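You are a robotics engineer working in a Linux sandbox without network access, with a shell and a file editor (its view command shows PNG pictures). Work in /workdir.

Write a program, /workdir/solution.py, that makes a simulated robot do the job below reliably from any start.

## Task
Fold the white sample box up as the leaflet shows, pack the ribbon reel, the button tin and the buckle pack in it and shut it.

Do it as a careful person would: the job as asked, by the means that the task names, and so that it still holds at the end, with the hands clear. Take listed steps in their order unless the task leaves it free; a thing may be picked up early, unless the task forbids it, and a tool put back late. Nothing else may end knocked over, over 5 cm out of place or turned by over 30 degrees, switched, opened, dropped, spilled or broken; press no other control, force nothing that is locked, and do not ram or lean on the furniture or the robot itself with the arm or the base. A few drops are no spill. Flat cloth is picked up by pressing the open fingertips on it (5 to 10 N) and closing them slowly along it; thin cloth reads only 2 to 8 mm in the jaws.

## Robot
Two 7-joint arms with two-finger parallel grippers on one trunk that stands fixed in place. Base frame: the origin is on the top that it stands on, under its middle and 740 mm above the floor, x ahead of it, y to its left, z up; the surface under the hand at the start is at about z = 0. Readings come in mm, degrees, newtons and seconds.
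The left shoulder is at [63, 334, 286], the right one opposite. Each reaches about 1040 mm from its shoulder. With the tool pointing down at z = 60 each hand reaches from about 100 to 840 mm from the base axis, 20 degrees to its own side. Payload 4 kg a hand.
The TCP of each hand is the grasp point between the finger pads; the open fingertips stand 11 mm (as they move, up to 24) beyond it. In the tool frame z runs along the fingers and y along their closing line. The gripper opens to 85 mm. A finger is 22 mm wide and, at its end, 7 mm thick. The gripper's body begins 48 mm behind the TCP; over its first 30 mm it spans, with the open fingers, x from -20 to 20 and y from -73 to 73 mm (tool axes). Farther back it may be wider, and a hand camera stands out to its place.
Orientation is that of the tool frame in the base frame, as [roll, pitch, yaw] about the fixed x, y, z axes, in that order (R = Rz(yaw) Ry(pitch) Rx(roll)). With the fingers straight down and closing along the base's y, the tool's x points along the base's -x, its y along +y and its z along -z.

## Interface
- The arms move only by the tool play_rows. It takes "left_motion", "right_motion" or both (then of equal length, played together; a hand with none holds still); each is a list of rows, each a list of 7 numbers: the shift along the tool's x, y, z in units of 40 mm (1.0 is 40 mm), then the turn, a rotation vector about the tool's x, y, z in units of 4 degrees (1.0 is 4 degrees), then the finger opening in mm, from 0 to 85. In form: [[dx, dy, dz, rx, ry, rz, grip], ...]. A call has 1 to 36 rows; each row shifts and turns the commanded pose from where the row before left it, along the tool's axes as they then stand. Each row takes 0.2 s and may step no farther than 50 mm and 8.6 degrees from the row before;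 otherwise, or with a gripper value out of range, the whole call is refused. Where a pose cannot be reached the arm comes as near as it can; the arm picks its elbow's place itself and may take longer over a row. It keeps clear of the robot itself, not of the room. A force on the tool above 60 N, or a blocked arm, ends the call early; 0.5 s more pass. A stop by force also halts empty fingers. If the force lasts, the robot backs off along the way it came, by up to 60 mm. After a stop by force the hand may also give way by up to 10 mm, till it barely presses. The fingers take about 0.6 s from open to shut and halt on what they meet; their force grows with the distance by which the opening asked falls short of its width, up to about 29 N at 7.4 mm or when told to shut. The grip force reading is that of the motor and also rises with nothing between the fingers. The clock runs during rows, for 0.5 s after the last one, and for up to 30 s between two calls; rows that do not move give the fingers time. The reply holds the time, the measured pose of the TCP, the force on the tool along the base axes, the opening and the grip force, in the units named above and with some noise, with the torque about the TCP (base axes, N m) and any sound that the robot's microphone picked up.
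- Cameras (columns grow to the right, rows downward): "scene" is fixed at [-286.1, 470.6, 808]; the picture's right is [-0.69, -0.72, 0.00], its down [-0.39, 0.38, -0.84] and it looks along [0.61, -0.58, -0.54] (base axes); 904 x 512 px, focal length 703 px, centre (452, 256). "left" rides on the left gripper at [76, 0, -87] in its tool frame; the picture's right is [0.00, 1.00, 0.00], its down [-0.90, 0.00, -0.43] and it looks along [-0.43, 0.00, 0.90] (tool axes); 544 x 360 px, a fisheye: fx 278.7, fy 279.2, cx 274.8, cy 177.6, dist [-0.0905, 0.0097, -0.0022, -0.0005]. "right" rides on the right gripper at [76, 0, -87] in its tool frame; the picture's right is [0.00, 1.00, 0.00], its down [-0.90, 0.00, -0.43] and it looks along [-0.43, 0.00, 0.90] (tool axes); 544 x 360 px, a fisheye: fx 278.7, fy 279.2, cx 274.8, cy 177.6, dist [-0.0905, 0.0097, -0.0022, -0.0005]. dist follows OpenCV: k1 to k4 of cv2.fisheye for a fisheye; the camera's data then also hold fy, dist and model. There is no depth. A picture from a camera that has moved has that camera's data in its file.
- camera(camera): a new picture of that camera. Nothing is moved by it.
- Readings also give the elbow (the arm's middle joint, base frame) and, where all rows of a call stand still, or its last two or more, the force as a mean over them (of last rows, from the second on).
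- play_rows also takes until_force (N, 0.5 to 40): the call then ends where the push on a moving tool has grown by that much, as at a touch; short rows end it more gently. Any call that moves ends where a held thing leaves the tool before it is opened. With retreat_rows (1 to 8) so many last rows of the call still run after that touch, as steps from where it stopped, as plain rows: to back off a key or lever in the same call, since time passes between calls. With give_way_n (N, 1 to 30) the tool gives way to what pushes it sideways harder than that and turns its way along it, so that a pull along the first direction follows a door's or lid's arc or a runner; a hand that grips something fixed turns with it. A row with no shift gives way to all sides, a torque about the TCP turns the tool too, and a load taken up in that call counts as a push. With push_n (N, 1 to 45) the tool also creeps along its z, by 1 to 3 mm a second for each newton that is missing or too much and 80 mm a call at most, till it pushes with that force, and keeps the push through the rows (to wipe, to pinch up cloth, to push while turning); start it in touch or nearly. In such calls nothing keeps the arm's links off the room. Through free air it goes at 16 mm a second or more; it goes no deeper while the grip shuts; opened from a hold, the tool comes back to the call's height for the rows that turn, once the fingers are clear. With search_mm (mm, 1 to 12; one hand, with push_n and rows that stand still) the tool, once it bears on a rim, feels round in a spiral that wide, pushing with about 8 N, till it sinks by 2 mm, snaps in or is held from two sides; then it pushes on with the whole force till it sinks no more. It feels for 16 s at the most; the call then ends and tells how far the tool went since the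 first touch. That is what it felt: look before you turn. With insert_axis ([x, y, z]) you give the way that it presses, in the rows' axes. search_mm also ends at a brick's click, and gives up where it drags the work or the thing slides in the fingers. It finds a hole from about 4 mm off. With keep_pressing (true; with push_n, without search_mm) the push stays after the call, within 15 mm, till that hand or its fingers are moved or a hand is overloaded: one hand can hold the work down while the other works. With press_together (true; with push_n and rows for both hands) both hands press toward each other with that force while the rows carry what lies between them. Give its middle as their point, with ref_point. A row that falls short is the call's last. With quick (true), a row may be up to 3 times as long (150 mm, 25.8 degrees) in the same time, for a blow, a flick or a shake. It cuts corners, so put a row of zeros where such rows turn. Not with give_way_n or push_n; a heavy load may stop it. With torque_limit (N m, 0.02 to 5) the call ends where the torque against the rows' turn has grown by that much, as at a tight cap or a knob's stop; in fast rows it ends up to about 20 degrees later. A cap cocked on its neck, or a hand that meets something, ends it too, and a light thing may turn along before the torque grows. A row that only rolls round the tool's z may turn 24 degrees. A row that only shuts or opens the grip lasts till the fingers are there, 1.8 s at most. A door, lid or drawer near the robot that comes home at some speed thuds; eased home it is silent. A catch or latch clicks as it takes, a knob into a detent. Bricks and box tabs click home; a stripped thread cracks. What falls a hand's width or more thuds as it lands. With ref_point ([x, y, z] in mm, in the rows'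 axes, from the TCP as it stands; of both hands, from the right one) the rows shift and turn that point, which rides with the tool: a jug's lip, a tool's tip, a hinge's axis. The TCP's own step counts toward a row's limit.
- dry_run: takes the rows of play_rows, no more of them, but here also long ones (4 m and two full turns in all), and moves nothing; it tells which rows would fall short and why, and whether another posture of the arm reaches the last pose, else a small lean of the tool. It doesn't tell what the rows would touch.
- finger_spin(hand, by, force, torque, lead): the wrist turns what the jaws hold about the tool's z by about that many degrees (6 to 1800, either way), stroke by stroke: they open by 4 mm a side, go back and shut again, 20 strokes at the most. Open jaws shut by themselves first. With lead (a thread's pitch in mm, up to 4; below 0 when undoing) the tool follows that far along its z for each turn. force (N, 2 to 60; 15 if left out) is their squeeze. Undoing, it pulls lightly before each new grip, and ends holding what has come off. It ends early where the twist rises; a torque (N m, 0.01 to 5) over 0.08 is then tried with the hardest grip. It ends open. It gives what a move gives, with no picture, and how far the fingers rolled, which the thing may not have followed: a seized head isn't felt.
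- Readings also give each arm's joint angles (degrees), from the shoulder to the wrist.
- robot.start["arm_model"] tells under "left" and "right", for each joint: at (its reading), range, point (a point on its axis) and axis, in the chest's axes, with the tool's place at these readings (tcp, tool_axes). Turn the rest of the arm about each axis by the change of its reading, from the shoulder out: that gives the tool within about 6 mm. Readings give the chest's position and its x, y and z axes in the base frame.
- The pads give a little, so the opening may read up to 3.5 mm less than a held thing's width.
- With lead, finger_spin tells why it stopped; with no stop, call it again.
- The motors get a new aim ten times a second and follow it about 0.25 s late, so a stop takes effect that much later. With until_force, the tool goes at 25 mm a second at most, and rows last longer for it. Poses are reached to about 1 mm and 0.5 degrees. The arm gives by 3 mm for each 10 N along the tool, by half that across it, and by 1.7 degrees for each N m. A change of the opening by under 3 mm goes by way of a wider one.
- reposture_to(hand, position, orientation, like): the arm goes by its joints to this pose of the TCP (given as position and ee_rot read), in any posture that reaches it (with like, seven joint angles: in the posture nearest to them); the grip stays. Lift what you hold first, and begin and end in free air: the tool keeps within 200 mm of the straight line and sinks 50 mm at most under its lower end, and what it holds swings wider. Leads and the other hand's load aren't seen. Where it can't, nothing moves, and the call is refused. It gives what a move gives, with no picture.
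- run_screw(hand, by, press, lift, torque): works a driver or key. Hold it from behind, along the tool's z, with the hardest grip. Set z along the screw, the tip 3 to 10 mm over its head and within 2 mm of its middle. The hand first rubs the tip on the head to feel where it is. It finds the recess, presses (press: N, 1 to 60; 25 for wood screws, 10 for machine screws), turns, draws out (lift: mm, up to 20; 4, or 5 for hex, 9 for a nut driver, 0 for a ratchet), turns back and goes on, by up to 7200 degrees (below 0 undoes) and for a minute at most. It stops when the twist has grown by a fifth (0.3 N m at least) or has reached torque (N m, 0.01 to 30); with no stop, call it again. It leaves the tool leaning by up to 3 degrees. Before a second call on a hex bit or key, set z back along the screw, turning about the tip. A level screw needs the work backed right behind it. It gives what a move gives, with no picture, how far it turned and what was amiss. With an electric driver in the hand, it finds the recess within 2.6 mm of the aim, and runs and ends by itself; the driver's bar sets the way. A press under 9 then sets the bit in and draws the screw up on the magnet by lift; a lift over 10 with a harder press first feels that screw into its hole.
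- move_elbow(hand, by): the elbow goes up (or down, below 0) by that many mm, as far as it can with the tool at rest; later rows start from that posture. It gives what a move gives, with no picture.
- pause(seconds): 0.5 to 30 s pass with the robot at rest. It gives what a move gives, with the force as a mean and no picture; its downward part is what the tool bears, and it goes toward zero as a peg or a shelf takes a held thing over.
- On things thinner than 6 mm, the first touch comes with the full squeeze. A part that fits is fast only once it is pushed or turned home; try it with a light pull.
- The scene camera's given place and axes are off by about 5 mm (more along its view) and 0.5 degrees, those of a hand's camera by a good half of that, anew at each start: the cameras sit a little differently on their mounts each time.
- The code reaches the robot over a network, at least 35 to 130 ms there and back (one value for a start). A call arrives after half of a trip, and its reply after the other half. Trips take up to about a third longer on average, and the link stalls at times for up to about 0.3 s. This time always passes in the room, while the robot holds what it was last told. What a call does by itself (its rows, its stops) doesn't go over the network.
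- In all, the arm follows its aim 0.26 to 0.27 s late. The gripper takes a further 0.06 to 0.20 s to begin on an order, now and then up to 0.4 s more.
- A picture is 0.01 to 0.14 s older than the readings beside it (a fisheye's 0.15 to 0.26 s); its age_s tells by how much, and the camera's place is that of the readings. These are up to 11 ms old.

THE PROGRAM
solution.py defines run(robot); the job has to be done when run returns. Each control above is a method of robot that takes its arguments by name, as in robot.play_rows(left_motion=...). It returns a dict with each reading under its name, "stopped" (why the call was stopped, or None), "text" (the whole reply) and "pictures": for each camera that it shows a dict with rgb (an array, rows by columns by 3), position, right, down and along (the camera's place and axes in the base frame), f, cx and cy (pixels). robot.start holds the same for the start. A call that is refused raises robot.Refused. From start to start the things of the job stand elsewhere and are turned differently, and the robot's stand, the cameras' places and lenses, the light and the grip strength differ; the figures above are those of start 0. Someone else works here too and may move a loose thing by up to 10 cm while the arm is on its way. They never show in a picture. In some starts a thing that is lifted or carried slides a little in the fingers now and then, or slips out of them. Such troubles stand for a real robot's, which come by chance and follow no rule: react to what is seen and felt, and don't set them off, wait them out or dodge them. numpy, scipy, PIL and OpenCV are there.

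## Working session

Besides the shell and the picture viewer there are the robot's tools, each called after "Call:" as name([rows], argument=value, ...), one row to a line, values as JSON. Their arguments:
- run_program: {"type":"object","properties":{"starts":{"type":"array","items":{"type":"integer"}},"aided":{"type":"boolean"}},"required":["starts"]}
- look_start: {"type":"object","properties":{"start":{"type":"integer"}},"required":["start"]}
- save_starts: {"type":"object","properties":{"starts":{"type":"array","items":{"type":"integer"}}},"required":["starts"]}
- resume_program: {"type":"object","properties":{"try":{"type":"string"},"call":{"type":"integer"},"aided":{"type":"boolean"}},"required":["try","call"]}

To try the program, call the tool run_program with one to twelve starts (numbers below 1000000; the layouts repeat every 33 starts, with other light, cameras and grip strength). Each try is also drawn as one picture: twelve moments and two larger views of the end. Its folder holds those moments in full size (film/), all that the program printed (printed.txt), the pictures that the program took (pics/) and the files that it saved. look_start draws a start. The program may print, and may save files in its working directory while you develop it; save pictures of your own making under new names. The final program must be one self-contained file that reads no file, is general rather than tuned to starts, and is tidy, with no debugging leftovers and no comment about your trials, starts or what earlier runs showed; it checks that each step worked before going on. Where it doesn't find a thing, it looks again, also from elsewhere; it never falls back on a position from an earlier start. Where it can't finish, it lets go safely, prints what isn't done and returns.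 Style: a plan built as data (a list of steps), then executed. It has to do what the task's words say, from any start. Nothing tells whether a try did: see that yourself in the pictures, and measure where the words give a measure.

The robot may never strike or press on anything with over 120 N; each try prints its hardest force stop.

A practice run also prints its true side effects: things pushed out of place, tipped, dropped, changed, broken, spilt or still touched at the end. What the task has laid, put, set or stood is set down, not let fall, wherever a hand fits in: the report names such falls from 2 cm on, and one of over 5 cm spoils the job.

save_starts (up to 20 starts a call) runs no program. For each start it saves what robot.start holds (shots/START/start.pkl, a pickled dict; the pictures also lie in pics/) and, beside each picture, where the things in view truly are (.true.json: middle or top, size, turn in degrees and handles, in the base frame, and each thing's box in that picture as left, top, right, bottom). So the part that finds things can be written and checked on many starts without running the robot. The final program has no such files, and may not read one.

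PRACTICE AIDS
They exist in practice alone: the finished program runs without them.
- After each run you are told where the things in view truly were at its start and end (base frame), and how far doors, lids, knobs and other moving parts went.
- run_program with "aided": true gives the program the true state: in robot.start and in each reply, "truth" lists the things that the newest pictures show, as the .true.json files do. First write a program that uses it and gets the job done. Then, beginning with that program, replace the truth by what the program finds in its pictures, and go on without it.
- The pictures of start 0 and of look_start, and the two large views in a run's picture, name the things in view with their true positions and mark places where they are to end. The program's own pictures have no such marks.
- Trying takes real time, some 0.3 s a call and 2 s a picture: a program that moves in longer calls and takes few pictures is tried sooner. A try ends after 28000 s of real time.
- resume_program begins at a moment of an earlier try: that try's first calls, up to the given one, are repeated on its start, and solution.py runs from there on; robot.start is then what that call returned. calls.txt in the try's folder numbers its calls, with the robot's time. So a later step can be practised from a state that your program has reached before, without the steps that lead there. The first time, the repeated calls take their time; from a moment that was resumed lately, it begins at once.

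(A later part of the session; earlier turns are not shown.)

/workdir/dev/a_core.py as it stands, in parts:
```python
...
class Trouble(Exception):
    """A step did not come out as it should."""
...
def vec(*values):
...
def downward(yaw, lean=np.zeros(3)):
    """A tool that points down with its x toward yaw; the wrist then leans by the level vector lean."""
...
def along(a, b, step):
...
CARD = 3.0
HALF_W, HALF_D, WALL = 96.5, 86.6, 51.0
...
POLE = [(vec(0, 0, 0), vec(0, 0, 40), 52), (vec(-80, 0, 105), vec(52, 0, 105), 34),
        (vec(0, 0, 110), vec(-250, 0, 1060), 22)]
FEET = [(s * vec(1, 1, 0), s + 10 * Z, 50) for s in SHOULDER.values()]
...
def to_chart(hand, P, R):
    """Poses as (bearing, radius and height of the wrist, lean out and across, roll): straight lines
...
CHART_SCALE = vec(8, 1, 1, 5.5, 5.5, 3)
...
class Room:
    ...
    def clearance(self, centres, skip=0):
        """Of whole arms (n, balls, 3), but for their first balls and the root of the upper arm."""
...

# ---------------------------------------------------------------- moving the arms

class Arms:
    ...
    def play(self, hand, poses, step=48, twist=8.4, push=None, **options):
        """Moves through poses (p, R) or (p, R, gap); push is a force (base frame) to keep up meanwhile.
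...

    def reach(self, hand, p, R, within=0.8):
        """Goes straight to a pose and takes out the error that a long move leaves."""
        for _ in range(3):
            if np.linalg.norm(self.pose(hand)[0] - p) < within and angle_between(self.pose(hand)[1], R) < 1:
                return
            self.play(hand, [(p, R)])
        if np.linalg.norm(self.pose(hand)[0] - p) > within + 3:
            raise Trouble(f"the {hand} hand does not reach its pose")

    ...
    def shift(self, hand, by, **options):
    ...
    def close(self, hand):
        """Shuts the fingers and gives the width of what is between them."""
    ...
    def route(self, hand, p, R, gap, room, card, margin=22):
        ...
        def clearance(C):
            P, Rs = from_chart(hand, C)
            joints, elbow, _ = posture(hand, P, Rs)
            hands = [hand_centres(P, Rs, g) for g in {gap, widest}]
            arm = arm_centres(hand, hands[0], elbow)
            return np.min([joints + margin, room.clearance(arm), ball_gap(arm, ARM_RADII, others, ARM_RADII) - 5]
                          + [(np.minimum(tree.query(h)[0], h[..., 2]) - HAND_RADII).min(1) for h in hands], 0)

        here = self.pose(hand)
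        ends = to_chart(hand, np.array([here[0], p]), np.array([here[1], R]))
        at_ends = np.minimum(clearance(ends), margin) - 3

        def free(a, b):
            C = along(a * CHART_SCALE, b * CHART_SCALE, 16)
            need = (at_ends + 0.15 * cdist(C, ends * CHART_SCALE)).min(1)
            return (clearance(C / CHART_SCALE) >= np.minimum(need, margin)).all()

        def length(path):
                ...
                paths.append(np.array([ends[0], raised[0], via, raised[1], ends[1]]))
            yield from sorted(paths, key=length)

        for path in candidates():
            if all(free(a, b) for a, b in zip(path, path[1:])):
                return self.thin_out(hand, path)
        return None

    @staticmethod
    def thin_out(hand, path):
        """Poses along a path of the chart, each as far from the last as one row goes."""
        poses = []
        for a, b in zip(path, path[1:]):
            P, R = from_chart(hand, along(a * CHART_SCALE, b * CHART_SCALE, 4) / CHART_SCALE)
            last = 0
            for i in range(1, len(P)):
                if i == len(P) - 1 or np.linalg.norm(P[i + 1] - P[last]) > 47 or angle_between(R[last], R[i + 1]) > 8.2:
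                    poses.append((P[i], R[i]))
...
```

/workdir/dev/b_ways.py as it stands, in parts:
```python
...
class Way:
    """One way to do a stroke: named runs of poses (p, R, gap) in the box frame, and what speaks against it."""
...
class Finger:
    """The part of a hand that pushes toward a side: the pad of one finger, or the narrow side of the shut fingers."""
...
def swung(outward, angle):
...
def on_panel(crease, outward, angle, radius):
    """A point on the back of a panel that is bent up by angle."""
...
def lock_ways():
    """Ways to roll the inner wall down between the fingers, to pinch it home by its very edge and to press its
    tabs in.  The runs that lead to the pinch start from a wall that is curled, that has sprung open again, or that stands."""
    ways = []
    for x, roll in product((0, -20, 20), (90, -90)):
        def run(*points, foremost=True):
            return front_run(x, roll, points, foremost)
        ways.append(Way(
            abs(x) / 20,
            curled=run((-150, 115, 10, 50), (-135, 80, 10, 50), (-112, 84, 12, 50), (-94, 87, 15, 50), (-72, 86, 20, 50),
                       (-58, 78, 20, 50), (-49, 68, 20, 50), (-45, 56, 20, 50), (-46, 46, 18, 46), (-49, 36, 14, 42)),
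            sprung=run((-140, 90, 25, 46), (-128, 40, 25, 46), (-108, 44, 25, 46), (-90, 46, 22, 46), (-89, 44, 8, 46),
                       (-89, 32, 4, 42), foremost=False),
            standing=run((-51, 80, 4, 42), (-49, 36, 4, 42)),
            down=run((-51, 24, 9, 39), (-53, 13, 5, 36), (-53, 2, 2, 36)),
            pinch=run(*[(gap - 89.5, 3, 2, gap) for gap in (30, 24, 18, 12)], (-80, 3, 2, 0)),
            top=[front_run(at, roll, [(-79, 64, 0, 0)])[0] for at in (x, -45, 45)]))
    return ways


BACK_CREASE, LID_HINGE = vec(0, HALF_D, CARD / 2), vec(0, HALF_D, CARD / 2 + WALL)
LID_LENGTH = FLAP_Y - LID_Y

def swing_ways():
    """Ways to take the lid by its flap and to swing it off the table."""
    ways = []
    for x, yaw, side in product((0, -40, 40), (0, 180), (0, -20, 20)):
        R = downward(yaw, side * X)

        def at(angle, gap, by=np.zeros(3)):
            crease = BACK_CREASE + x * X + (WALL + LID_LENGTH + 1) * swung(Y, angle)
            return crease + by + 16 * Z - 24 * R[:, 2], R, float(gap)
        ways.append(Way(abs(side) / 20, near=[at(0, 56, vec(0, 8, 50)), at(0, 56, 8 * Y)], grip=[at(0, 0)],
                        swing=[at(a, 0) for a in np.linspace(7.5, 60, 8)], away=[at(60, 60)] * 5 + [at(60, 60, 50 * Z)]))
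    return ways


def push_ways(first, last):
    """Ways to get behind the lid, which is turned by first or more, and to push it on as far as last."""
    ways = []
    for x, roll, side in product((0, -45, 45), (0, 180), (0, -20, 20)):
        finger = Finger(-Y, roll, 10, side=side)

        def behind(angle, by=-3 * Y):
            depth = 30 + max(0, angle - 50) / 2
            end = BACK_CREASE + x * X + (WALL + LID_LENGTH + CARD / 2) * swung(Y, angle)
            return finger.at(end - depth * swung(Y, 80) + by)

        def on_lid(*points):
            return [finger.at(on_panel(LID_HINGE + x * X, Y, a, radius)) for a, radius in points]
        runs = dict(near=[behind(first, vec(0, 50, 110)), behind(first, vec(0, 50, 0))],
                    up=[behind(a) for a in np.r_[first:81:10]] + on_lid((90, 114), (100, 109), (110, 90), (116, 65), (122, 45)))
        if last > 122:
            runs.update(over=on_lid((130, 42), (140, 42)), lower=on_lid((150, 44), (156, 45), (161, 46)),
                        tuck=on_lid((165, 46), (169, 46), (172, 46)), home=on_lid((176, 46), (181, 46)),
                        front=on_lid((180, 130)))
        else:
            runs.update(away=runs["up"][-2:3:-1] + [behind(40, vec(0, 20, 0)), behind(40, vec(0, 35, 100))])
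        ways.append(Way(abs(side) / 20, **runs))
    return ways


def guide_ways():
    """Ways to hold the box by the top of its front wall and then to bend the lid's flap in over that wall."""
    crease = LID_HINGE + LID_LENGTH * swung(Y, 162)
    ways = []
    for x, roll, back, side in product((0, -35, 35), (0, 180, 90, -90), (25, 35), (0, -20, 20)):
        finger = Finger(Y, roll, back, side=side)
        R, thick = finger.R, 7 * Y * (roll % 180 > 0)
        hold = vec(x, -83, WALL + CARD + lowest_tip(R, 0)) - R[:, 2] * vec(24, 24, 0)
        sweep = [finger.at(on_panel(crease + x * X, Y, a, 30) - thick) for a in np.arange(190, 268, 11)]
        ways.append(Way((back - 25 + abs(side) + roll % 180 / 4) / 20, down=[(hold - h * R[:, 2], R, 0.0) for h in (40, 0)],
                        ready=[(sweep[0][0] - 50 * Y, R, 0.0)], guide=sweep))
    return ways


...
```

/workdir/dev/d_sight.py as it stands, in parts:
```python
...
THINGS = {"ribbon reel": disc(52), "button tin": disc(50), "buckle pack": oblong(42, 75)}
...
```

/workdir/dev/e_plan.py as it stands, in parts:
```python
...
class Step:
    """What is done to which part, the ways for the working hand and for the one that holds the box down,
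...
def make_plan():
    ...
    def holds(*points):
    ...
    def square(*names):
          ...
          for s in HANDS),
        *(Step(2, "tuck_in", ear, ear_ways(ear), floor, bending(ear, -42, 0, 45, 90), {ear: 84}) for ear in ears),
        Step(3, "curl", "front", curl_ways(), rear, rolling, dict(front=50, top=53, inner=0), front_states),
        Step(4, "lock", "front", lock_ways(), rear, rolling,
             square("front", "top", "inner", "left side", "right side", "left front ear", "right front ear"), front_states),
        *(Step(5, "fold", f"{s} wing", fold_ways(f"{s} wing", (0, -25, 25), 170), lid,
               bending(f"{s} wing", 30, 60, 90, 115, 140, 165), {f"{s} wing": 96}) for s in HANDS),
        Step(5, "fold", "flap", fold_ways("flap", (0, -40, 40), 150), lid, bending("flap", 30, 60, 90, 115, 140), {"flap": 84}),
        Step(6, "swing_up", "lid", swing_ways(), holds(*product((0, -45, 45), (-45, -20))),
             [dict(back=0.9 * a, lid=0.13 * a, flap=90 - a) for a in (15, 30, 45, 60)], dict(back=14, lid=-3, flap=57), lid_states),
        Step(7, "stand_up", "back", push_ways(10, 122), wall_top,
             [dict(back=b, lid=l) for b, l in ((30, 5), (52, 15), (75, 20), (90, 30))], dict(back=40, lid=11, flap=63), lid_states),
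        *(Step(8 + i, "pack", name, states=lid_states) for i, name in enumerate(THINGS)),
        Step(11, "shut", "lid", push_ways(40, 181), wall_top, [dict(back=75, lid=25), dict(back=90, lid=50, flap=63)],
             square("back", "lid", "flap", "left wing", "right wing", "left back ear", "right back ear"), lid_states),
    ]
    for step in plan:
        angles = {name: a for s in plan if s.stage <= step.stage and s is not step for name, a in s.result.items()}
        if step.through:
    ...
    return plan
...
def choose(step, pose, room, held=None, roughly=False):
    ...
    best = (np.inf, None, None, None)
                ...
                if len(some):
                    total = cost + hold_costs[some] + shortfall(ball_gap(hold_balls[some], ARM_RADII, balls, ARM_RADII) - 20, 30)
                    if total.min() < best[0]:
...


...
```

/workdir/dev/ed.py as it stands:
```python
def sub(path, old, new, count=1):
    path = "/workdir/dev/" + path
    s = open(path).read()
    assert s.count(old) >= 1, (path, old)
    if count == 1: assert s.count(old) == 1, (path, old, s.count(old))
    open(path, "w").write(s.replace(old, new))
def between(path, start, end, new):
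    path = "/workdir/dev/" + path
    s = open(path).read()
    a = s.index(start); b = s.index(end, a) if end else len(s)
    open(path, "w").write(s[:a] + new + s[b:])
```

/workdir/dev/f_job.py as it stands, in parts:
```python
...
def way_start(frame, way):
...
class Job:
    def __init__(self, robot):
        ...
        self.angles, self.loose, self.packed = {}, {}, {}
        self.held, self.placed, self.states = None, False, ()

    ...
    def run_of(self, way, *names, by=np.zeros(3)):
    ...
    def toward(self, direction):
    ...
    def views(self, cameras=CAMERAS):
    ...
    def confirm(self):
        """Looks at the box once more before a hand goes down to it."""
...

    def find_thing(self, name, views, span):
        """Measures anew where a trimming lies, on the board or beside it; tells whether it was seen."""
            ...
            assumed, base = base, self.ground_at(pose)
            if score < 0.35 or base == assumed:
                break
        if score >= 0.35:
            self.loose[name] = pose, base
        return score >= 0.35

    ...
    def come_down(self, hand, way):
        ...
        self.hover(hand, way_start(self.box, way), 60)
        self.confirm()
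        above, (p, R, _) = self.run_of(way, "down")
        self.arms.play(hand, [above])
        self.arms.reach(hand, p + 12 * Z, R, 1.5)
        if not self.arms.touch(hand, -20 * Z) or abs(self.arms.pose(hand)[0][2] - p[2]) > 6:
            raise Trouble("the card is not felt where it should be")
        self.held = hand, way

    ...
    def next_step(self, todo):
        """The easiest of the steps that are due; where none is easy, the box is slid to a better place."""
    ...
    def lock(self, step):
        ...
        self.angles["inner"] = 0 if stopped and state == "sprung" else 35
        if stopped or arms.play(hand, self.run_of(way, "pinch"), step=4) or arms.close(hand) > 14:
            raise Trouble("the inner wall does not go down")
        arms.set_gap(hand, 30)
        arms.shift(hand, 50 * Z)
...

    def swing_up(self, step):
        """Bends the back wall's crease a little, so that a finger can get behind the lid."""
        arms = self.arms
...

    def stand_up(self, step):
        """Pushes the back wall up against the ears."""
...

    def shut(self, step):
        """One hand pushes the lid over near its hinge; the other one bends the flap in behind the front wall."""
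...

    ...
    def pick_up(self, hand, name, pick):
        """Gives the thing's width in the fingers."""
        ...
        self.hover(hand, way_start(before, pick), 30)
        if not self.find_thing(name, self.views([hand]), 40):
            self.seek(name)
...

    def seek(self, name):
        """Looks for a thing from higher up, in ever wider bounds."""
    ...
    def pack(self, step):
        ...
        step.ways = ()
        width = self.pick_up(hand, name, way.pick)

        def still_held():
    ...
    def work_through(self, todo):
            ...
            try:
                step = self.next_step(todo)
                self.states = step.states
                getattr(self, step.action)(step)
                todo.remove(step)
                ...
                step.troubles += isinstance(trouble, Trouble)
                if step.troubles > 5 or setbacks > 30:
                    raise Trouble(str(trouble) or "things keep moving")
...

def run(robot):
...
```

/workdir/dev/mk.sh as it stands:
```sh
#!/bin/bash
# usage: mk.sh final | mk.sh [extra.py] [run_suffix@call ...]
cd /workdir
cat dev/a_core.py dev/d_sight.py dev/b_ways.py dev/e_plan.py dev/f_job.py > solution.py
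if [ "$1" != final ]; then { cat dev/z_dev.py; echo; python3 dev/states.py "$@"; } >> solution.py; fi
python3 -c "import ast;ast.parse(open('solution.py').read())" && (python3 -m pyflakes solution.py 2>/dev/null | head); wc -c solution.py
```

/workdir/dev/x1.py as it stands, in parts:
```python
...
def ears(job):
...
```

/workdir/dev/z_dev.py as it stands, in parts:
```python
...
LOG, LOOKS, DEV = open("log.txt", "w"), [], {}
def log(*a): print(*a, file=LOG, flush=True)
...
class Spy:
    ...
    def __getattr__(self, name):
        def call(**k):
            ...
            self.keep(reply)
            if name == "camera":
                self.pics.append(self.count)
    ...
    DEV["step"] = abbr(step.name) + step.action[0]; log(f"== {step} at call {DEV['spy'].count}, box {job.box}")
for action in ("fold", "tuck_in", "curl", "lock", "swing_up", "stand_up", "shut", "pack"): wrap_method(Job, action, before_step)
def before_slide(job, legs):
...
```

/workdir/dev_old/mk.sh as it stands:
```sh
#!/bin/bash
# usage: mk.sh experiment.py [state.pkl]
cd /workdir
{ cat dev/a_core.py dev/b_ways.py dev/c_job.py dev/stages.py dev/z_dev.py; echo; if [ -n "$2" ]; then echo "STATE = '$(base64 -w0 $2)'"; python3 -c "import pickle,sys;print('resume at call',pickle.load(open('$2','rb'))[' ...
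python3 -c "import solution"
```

```bash
cd /workdir/dev; cat > /tmp/p3.py <<'E'
import sys; sys.path.insert(0,'/workdir/dev')
from ed import *
f='a_core.py'
sub(f,'(vec(0, 0, 110), vec(-250, 0, 1060), 22)]','(vec(0, 0, 110), vec(-250, 0, 1060), 32)]')
sub(f,'''    def reach(self, hand, p, R, within=0.8):''','''    def can_follow(self, hand, poses):
        """Asks the robot, with nothing moving, whether the hand gets to all these poses."""
        gap = self.gap[hand]
        rows = [row for row, _ in self.rows(hand, poses[len(poses) % 2 - 1::2 if len(poses) > 36 else 1], 1000, 180)]
        self.gap[hand] = gap
        text = self.robot.dry_run(**{hand + "_motion": rows})["text"]
        return all(float(by) < 3 for by in re.findall(r"short by ([\\d.]+) mm", text))

    def reach(self, hand, p, R, within=0.8):''')
sub(f,'poses[len(poses) % 2 - 1::2 if len(poses) > 36 else 1]','poses[::-1 - len(poses) // 36][::-1]')
between(f,'        ends = to_chart(hand, np.array([here[0], p])','    @staticmethod\n    def thin_out','''        ends = to_chart(hand, np.array([here[0], p]), np.array([here[1], R])) * CHART_SCALE
        at_ends = np.minimum(clearance(ends / CHART_SCALE), margin) - 3

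        def advance(a, b):
            C = along(a, b, 16)
            blocked = clearance(C / CHART_SCALE) < np.minimum((at_ends + 0.15 * cdist(C, ends)).min(1), margin)
            return C[max(blocked.argmax() - 2, 0)] if blocked.any() else b

        def sample():
            if self.random.random() < 0.5:
                return ends[self.random.integers(2)] + self.random.normal(size=6) * 90 + 100 * np.eye(6)[2]
            return self.random.uniform((-160, 150, 380, -15, -15, -150), (160, 660, 900, 15, 15, 150)) * CHART_SCALE

        for rise in (0, 40, 90, 160, 250, 330):
            lifted = ends.copy()
            lifted[:, 2] = np.maximum(ends[:, 2], ends[:, 2].min() + rise)
            path = [ends[0], *lifted, ends[1]] if rise else list(ends)
            if all(advance(a, b) is b for a, b in zip(path, path[1:])):
                break
        else:
            path = connect(*ends, advance, sample) if at_ends[1] > -15 else None
        return path and self.thin_out(hand, np.array(path) / CHART_SCALE)

''')
sub(f,'''# ---------------------------------------------------------------- moving the arms
''','''def connect(start, goal, advance, sample):
    """A path between two points, found by growing a tree from each; or None.
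    advance(a, b) tells how far one gets from a straight toward b."""
    trees = [[start]], [[goal]]
    for i in range(800):
        aim, branches = sample(), {}
        for side in (i % 2, 1 - i % 2):
            near = min(trees[side], key=lambda branch: np.linalg.norm(branch[-1] - aim))
            aim = advance(near[-1], aim)
            branches[side] = near + [aim]
            trees[side].append(branches[side])
        if branches[0][-1] is branches[1][-1]:
            break
    else:
        return None
    points = branches[0] + branches[1][-2::-1]
    points = [point for a, b in zip(points, points[1:]) for point in along(a, b, 120)[1:]]
    path = [start]
    while points:
        far = next((k for k in range(len(points) - 1, 0, -1) if advance(path[-1], points[k]) is points[k]), 0)
        path, points = path + [points[far]], points[far + 1:]
    return path


# ---------------------------------------------------------------- moving the arms
''')
sub('e_plan.py','ARM_RADII) - 20, 30)','ARM_RADII) - 25, 30)')
f='b_ways.py'
between(f,'            curled=run(','            pinch=run(','''            curled=run((-150, 115, 10, 50), (-135, 80, 10, 50), (-112, 84, 12, 50), (-94, 87, 15, 50), (-72, 86, 20, 50),
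                       (-58, 78, 20, 50), (-49, 68, 20, 50), (-45, 56, 20, 50), (-46, 46, 18, 46), (-49, 36, 14, 42),
                       (-51, 24, 9, 39)),
            sprung=run((-140, 90, 25, 46), (-128, 40, 25, 46), (-108, 44, 25, 46), (-90, 46, 22, 46), (-88, 44, 8, 42),
                       (-88, 32, 0, 36), (-88, 20, 0, 36), foremost=False),
            standing=run((-53, 80, 0, 36), (-53, 20, 0, 36)),
            down=run((-53, 13, 4, 36), (-53, 2, 2, 36)),
''')
sub(f,'(-80, 3, 2, 0))','(-84, 3, 2, 0))')
between(f,'def swing_ways','def guide_ways','''def swing_ways():
    """Ways to take the lid by its flap and to swing it upright; the pull keeps its own crease straight."""
    ways = []
    for x, yaw, side in product((0, -40, 40), (0, 180), (0, -20, 20)):
        R = downward(yaw, side * X)

        def at(angle, gap, by=np.zeros(3)):
            crease = BACK_CREASE + x * X + (WALL + LID_LENGTH + 1.5) * swung(Y, angle)
            return crease + by + 16 * Z - 24 * R[:, 2], R, float(gap)
        ways.append(Way(abs(side) / 20, near=[at(0, 56, vec(0, 8, 50)), at(0, 56, 8 * Y)], grip=[at(0, 0)],
                        swing=[at(a, 0) for a in np.linspace(7.5, 90, 12)],
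                        away=[at(a, 0) for a in (80, 70, 60, 50)] + [at(50, 60)] * 5 + [at(50, 60, 50 * Z)]))
    return ways


def push_ways():
    """Ways to get behind the open lid and to push it over, nearer and nearer to its hinge."""
    ways = []
    for x, roll, side in product((0, -45, 45), (0, 180), (0, -20, 20)):
        finger = Finger(-Y, roll, 10, side=side)

        def behind(angle, by=-3 * Y):
            depth = 30 + max(0, angle - 50) / 2
            end = BACK_CREASE + x * X + (WALL + LID_LENGTH + CARD / 2) * swung(Y, angle)
            return finger.at(end - depth * swung(Y, 80) + by)

        def on_lid(*points):
            return [finger.at(on_panel(LID_HINGE + x * X, Y, a, radius)) for a, radius in points]
        ways.append(Way(
            abs(side) / 20, near=[behind(30, vec(0, 45, 110)), behind(30, vec(0, 45, 0))],
            up=[behind(a) for a in range(30, 81, 10)] + on_lid((90, 114), (100, 109), (110, 90), (116, 65), (122, 45)),
            over=on_lid((130, 42), (140, 42)), lower=on_lid((150, 44), (156, 45), (161, 46)),
            tuck=on_lid((165, 46), (169, 46), (172, 46)), home=on_lid((176, 46), (181, 46)), front=on_lid((180, 130))))
    return ways


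''')
f='e_plan.py'
between(f,'        Step(6, "swing_up"','             square("back", "lid", "flap"','''        Step(6, "swing_up", "back", swing_ways(), holds(*product((0, -45, 45), (-45, -20))),
             [dict(back=0.9 * a, lid=0.13 * a, flap=90 - a) for a in (15, 30, 45, 60, 75, 90)],
             dict(back=40, lid=0, flap=55), lid_states),
        *(Step(7 + i, "pack", name, states=lid_states) for i, name in enumerate(THINGS)),
        Step(10, "shut", "lid", push_ways(), wall_top, [dict(back=75, lid=25), dict(back=90, lid=50, flap=63)],
''')
f='f_job.py'
between(f,'    def stand_up','    def shut','')
sub(f,'''"""Bends the back wall's crease a little, so that a finger can get behind the lid."""''','''"""Stands the back wall up against the ears."""''')
sub(f,'''        if stopped or arms.play(hand, self.run_of(way, "pinch"), step=4) or arms.close(hand) > 14:
            raise Trouble("the inner wall does not go down")
''','''        if stopped or arms.play(hand, self.run_of(way, "pinch"), step=4) or arms.close(hand) > 28:
            raise Trouble("the inner wall does not go down")
        for _ in range(4):
            if arms.reply[hand + "_finger_gap"] > 11.5:
                arms.shift(hand, self.toward(-6 * Y), step=2)
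        if arms.reply[hand + "_finger_gap"] > 13:
            raise Trouble("the inner wall does not go home")
''')
sub(f,'''        self.confirm()
        self.arms.play(hand, [way_start(self.box, way)])
        return hand, way
''','''        self.confirm()
        self.tried = way
        if not self.arms.can_follow(hand, self.run_of(way, *way.runs)):
            raise Trouble(f"the {hand} hand would fall short")
        self.arms.play(hand, [way_start(self.box, way)])
        return hand, way
''')
sub(f,'''self.held, self.placed, self.states = None, False, ()''','''self.held, self.tried, self.placed, self.states = None, None, False, ()''')
sub(f,'''                step = self.next_step(todo)
                self.states = step.states
''','''                self.tried = None
                step = self.next_step(todo)
                self.states = step.states
''')
sub(f,'''                if step.troubles > 5 or''','''                if self.tried and isinstance(trouble, Trouble):
                    self.tried.cost += 1.5
                if step.troubles > 5 or''')
sub(f,'''        if not self.find_thing(name, self.views([hand]), 40):''','''        if not self.find_thing(name, self.views([hand]), 130, 0.55):''')
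sub(f,'def find_thing(self, name, views, span):','def find_thing(self, name, views, span, enough=0.35):')
sub(f,'score < 0.35 or base','score < enough or base')
sub(f,'''        if score >= 0.35:
            self.loose[name] = pose, base
        return score >= 0.35''','''        if score >= enough:
            self.loose[name] = pose, base
        return score >= enough''')
sub('z_dev.py','"stand_up", ','')
sub('z_dev.py','''            if name == "camera":''','''            if name == "dry_run":
                if "short" in reply["text"] or not DEV.get("dry"): log("  DRY", reply["text"][:200]); DEV["dry"] = 1
                return reply
            if name == "camera":''')
E
python3 /tmp/p3.py; cd ..; grep -h "find .*score" runs/06[23]*/log.txt | sed -E 's/.*find ([a-z ]+)@.*score ([0-9.]+).*/\1 \2/' | sort | awk '{k=$1" "$2; a[k]=a[k]" "$3} END{for(k in a) print k":"a[k]}'; cat tmp/pl.sh; cat tmp/pl.py 2>/dev/null | head -40
```

```text
button tin: 0.44 0.44 0.45 0.48 0.48 0.48 0.49 0.51 0.52 0.53 0.62 0.65 0.66 0.66 0.66 0.67 0.67 0.77 0.80 0.82 0.82 0.82 0.83 0.84 0.95
ribbon reel: 0.00 0.65 0.74 0.76 0.77 0.77 0.81 0.81 0.82 0.82 0.82 0.82 0.82 0.82 0.82 0.83 0.83 0.83 0.84 0.84 0.84 0.84 0.84 0.85 0.85 0.85 0.87 0.87
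buckle pack: 0.44 0.44 0.45 0.45 0.45 0.61 0.61 0.63 0.65 0.66 0.68 0.70 0.71 0.74 0.74 0.75 0.79 0.80 0.80 0.81 0.81 0.81 0.81 0.82 0.82 0.85 0.87 0.87 0.88
#!/bin/bash
cd /workdir; export OMP_NUM_THREADS=1 OPENBLAS_NUM_THREADS=1
printf "%s\n" "$@" | timeout 570 xargs -P2 -n3 python3 tmp/t7.py 2>&1 | grep -v "^plan" | sort -n
```

```bash
cd /workdir/dev; cat > /tmp/p4.py <<'E'
import sys; sys.path.insert(0,'/workdir/dev')
from ed import *
f='f_job.py'
sub(f,'self.views([hand]), 130, 0.55)','self.views([hand]), 130)')
sub(f,'def find_thing(self, name, views, span, enough=0.35):','def find_thing(self, name, views, span):')
sub(f,'score < enough or base','score < 0.35 or base')
sub(f,'''        if score >= enough:
            self.loose[name] = pose, base
        return score >= enough''','''        if score >= 0.35:
            self.loose[name] = pose, base
        return score >= 0.35''')
sub(f,'''        width = self.pick_up(hand, name, way.pick)
''','''        if step.troubles:
            self.seek(name)
        width = self.pick_up(hand, name, way.pick)
''')
E
python3 /tmp/p4.py; cd ..; grep "find button" runs/06[23]*/log.txt | sed -E 's/\[ +/[/g; s/ +/ /g; s/runs.//; s/.log.txt. find button tin//' | awk '{print}' | grep -E "score 0.[45]" | cut -c1-110; dev/mk.sh; cat tmp/t7.py | head -30
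```

```text
062_start33@15 [741. -557. 0.] score 0.44 true [735.0, -559.0, 18.0] yaw 44.0 tilt 0
062_start35@15 [164. -159. 0.] score 0.48 true [168.0, -160.0, 18.0] yaw 81.0 tilt 0
062_start36@15 [606. 598. 0.] score 0.48 true [602.0, 596.0, 18.0] yaw -120.0 tilt 0
062_start42@15 [168. 158. 0.] score 0.51 true [174.0, 156.0, 18.0] yaw 105.0 tilt 0
063_start35@15 [165. -160. 0.] score 0.49 true [168.0, -160.0, 18.0] yaw 81.0 tilt 0
063_start35@503 [170. -171.9 0. ] score 0.44 true [170.0, -176.0, 18.0] yaw 77.0 tilt 0
063_start35@503 [166. -164.9 0. ] score 0.45 true [170.0, -176.0, 18.0] yaw 77.0 tilt 0
063_start36@15 [607. 598. 0.] score 0.48 true [602.0, 596.0, 18.0] yaw -120.0 tilt 0
063_start42@15 [168. 160. 0.] score 0.52 true [174.0, 156.0, 18.0] yaw 105.0 tilt 0
063_start43@15 [292. 368. 0.] score 0.53 true [294.0, 375.0, 18.0] yaw 23.0 tilt 0
104427 solution.py
exec(open('/workdir/dev/off.py').read())
t=time.time(); PLAN=make_plan(); print('plan',time.time()-t,[(s.name,len(s.ways),len(s.holds)) for s in PLAN])
def simulate(n,room,d,draw=True):
    t0=time.time(); pose=d['box'].copy(); angles={}; todo=list(PLAN); rnd=np.random.default_rng(0); log=[]; boxes=[(pose,(0,0,0))]; pts=[]
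    final={k:a for s in PLAN if s.stage<7 for k,a in s.result.items()}
    names=list(THINGS)
    for s in todo:
        if s.action=='pack':
            i=names.index(s.name)
            around=np.vstack([vec(0,0,-999)]+[thing_points(k,d['things'][k],9) for k in names[i+1:]])
            card=np.vstack([raised(final)]+[thing_points(k,vec(*SLOTS[k][:2],90),3) for k in names[:i]])
            s.ways=carry_ways(s.name,d['things'][s.name],9,around,card,room)
    fresh=True
    while todo:
        stage=[s for s in todo if s.stage==todo[0].stage]
        costs=[choose(s,pose,room)[0] for s in stage]; k=int(np.argmin(costs))
        walls=bool(wall_ways(angles))
        first=walls and fresh
        if costs[k]>(5 if walls else 8) or (first and worth(todo,pose,room)<len(todo)*(GAIN-3)):
            fresh=not walls
            legs=best_slide(todo,pose,angles,room,rnd)
            if legs:
                pose=legs[-1][2][-1]+rnd.normal(size=3)*vec(2,2,0.7); boxes.append((pose,[(255,0,0),(0,160,0),(0,0,255),(200,0,200),(0,150,200)][(len(boxes)-1)%5])); log.append('>>'+''.join(h[0].upper()+str(len(p)) for h,g,p in legs))
                pts+=[(p,boxes[-1][1]) for *_,P in legs for p in P]
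                costs=[choose(s,pose,room)[0] for s in stage]; k=int(np.argmin(costs))
            if not np.isfinite(costs[k]):
                if legs and len(log)<40: continue
                log.append('STUCK '+str(stage[k])+str(len(stage[k].ways))); break
        fresh=fresh and not walls
        log.append(''.join(w[0] for w in stage[k].name.split())+f'{costs[k]:.0f}'); angles.update(stage[k].result); todo.remove(stage[k])
```

```bash
cd /workdir; ls; ls dev; wc -l dev/a_core.py dev/d_sight.py dev/b_ways.py dev/e_plan.py dev/f_job.py dev/z_dev.py; cat dev/mk.sh; cat tmp/pl.sh; ls runs | tail -20
```

```text
dev
dev_bak_0810
dev_old
pics
runs
shots
solution.py
start0
tmp
a_core.py
arms.pkl
b_ways.py
c_job.py
d_sight.py
e1.py
e2.py
e3.py
e4.py
e_plan.py
ed.py
f_job.py
kin.py
last.sh
layouts.py
lg.sh
lib0.py
lib1.py
mk.sh
off.py
seg.sh
stages.py
states.py
u_wings.py
vis.py
x1.py
x2.py
x3.py
x4.py
x5.py
x6.py
x7.py
x8.py
y1.py
y2.py
y3.py
y4.py
y5.py
y6.py
y7.py
y8.py
y9.py
z_dev.py
   529 dev/a_core.py
   375 dev/d_sight.py
   225 dev/b_ways.py
   250 dev/e_plan.py
   582 dev/f_job.py
   150 dev/z_dev.py
  2111 total
#!/bin/bash
# usage: mk.sh final | mk.sh [extra.py] [run_suffix@call ...]
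cd /workdir
cat dev/a_core.py dev/d_sight.py dev/b_ways.py dev/e_plan.py dev/f_job.py > solution.py
if [ "$1" != final ]; then { cat dev/z_dev.py; echo; python3 dev/states.py "$@"; } >> solution.py; fi
python3 -c "import ast;ast.parse(open('solution.py').read())" && (python3 -m pyflakes solution.py 2>/dev/null | head); wc -c solution.py
#!/bin/bash
cd /workdir; export OMP_NUM_THREADS=1 OPENBLAS_NUM_THREADS=1
printf "%s\n" "$@" | timeout 570 xargs -P2 -n3 python3 tmp/t7.py 2>&1 | grep -v "^plan" | sort -n
053_start36
054_start36
055_start36
056_start36
057_start36
058_start36
059_start33
059_start35
059_start36
059_start42
060_start35
061_start42
062_start33
062_start35
062_start36
062_start42
063_start35
063_start36
063_start42
063_start43
```

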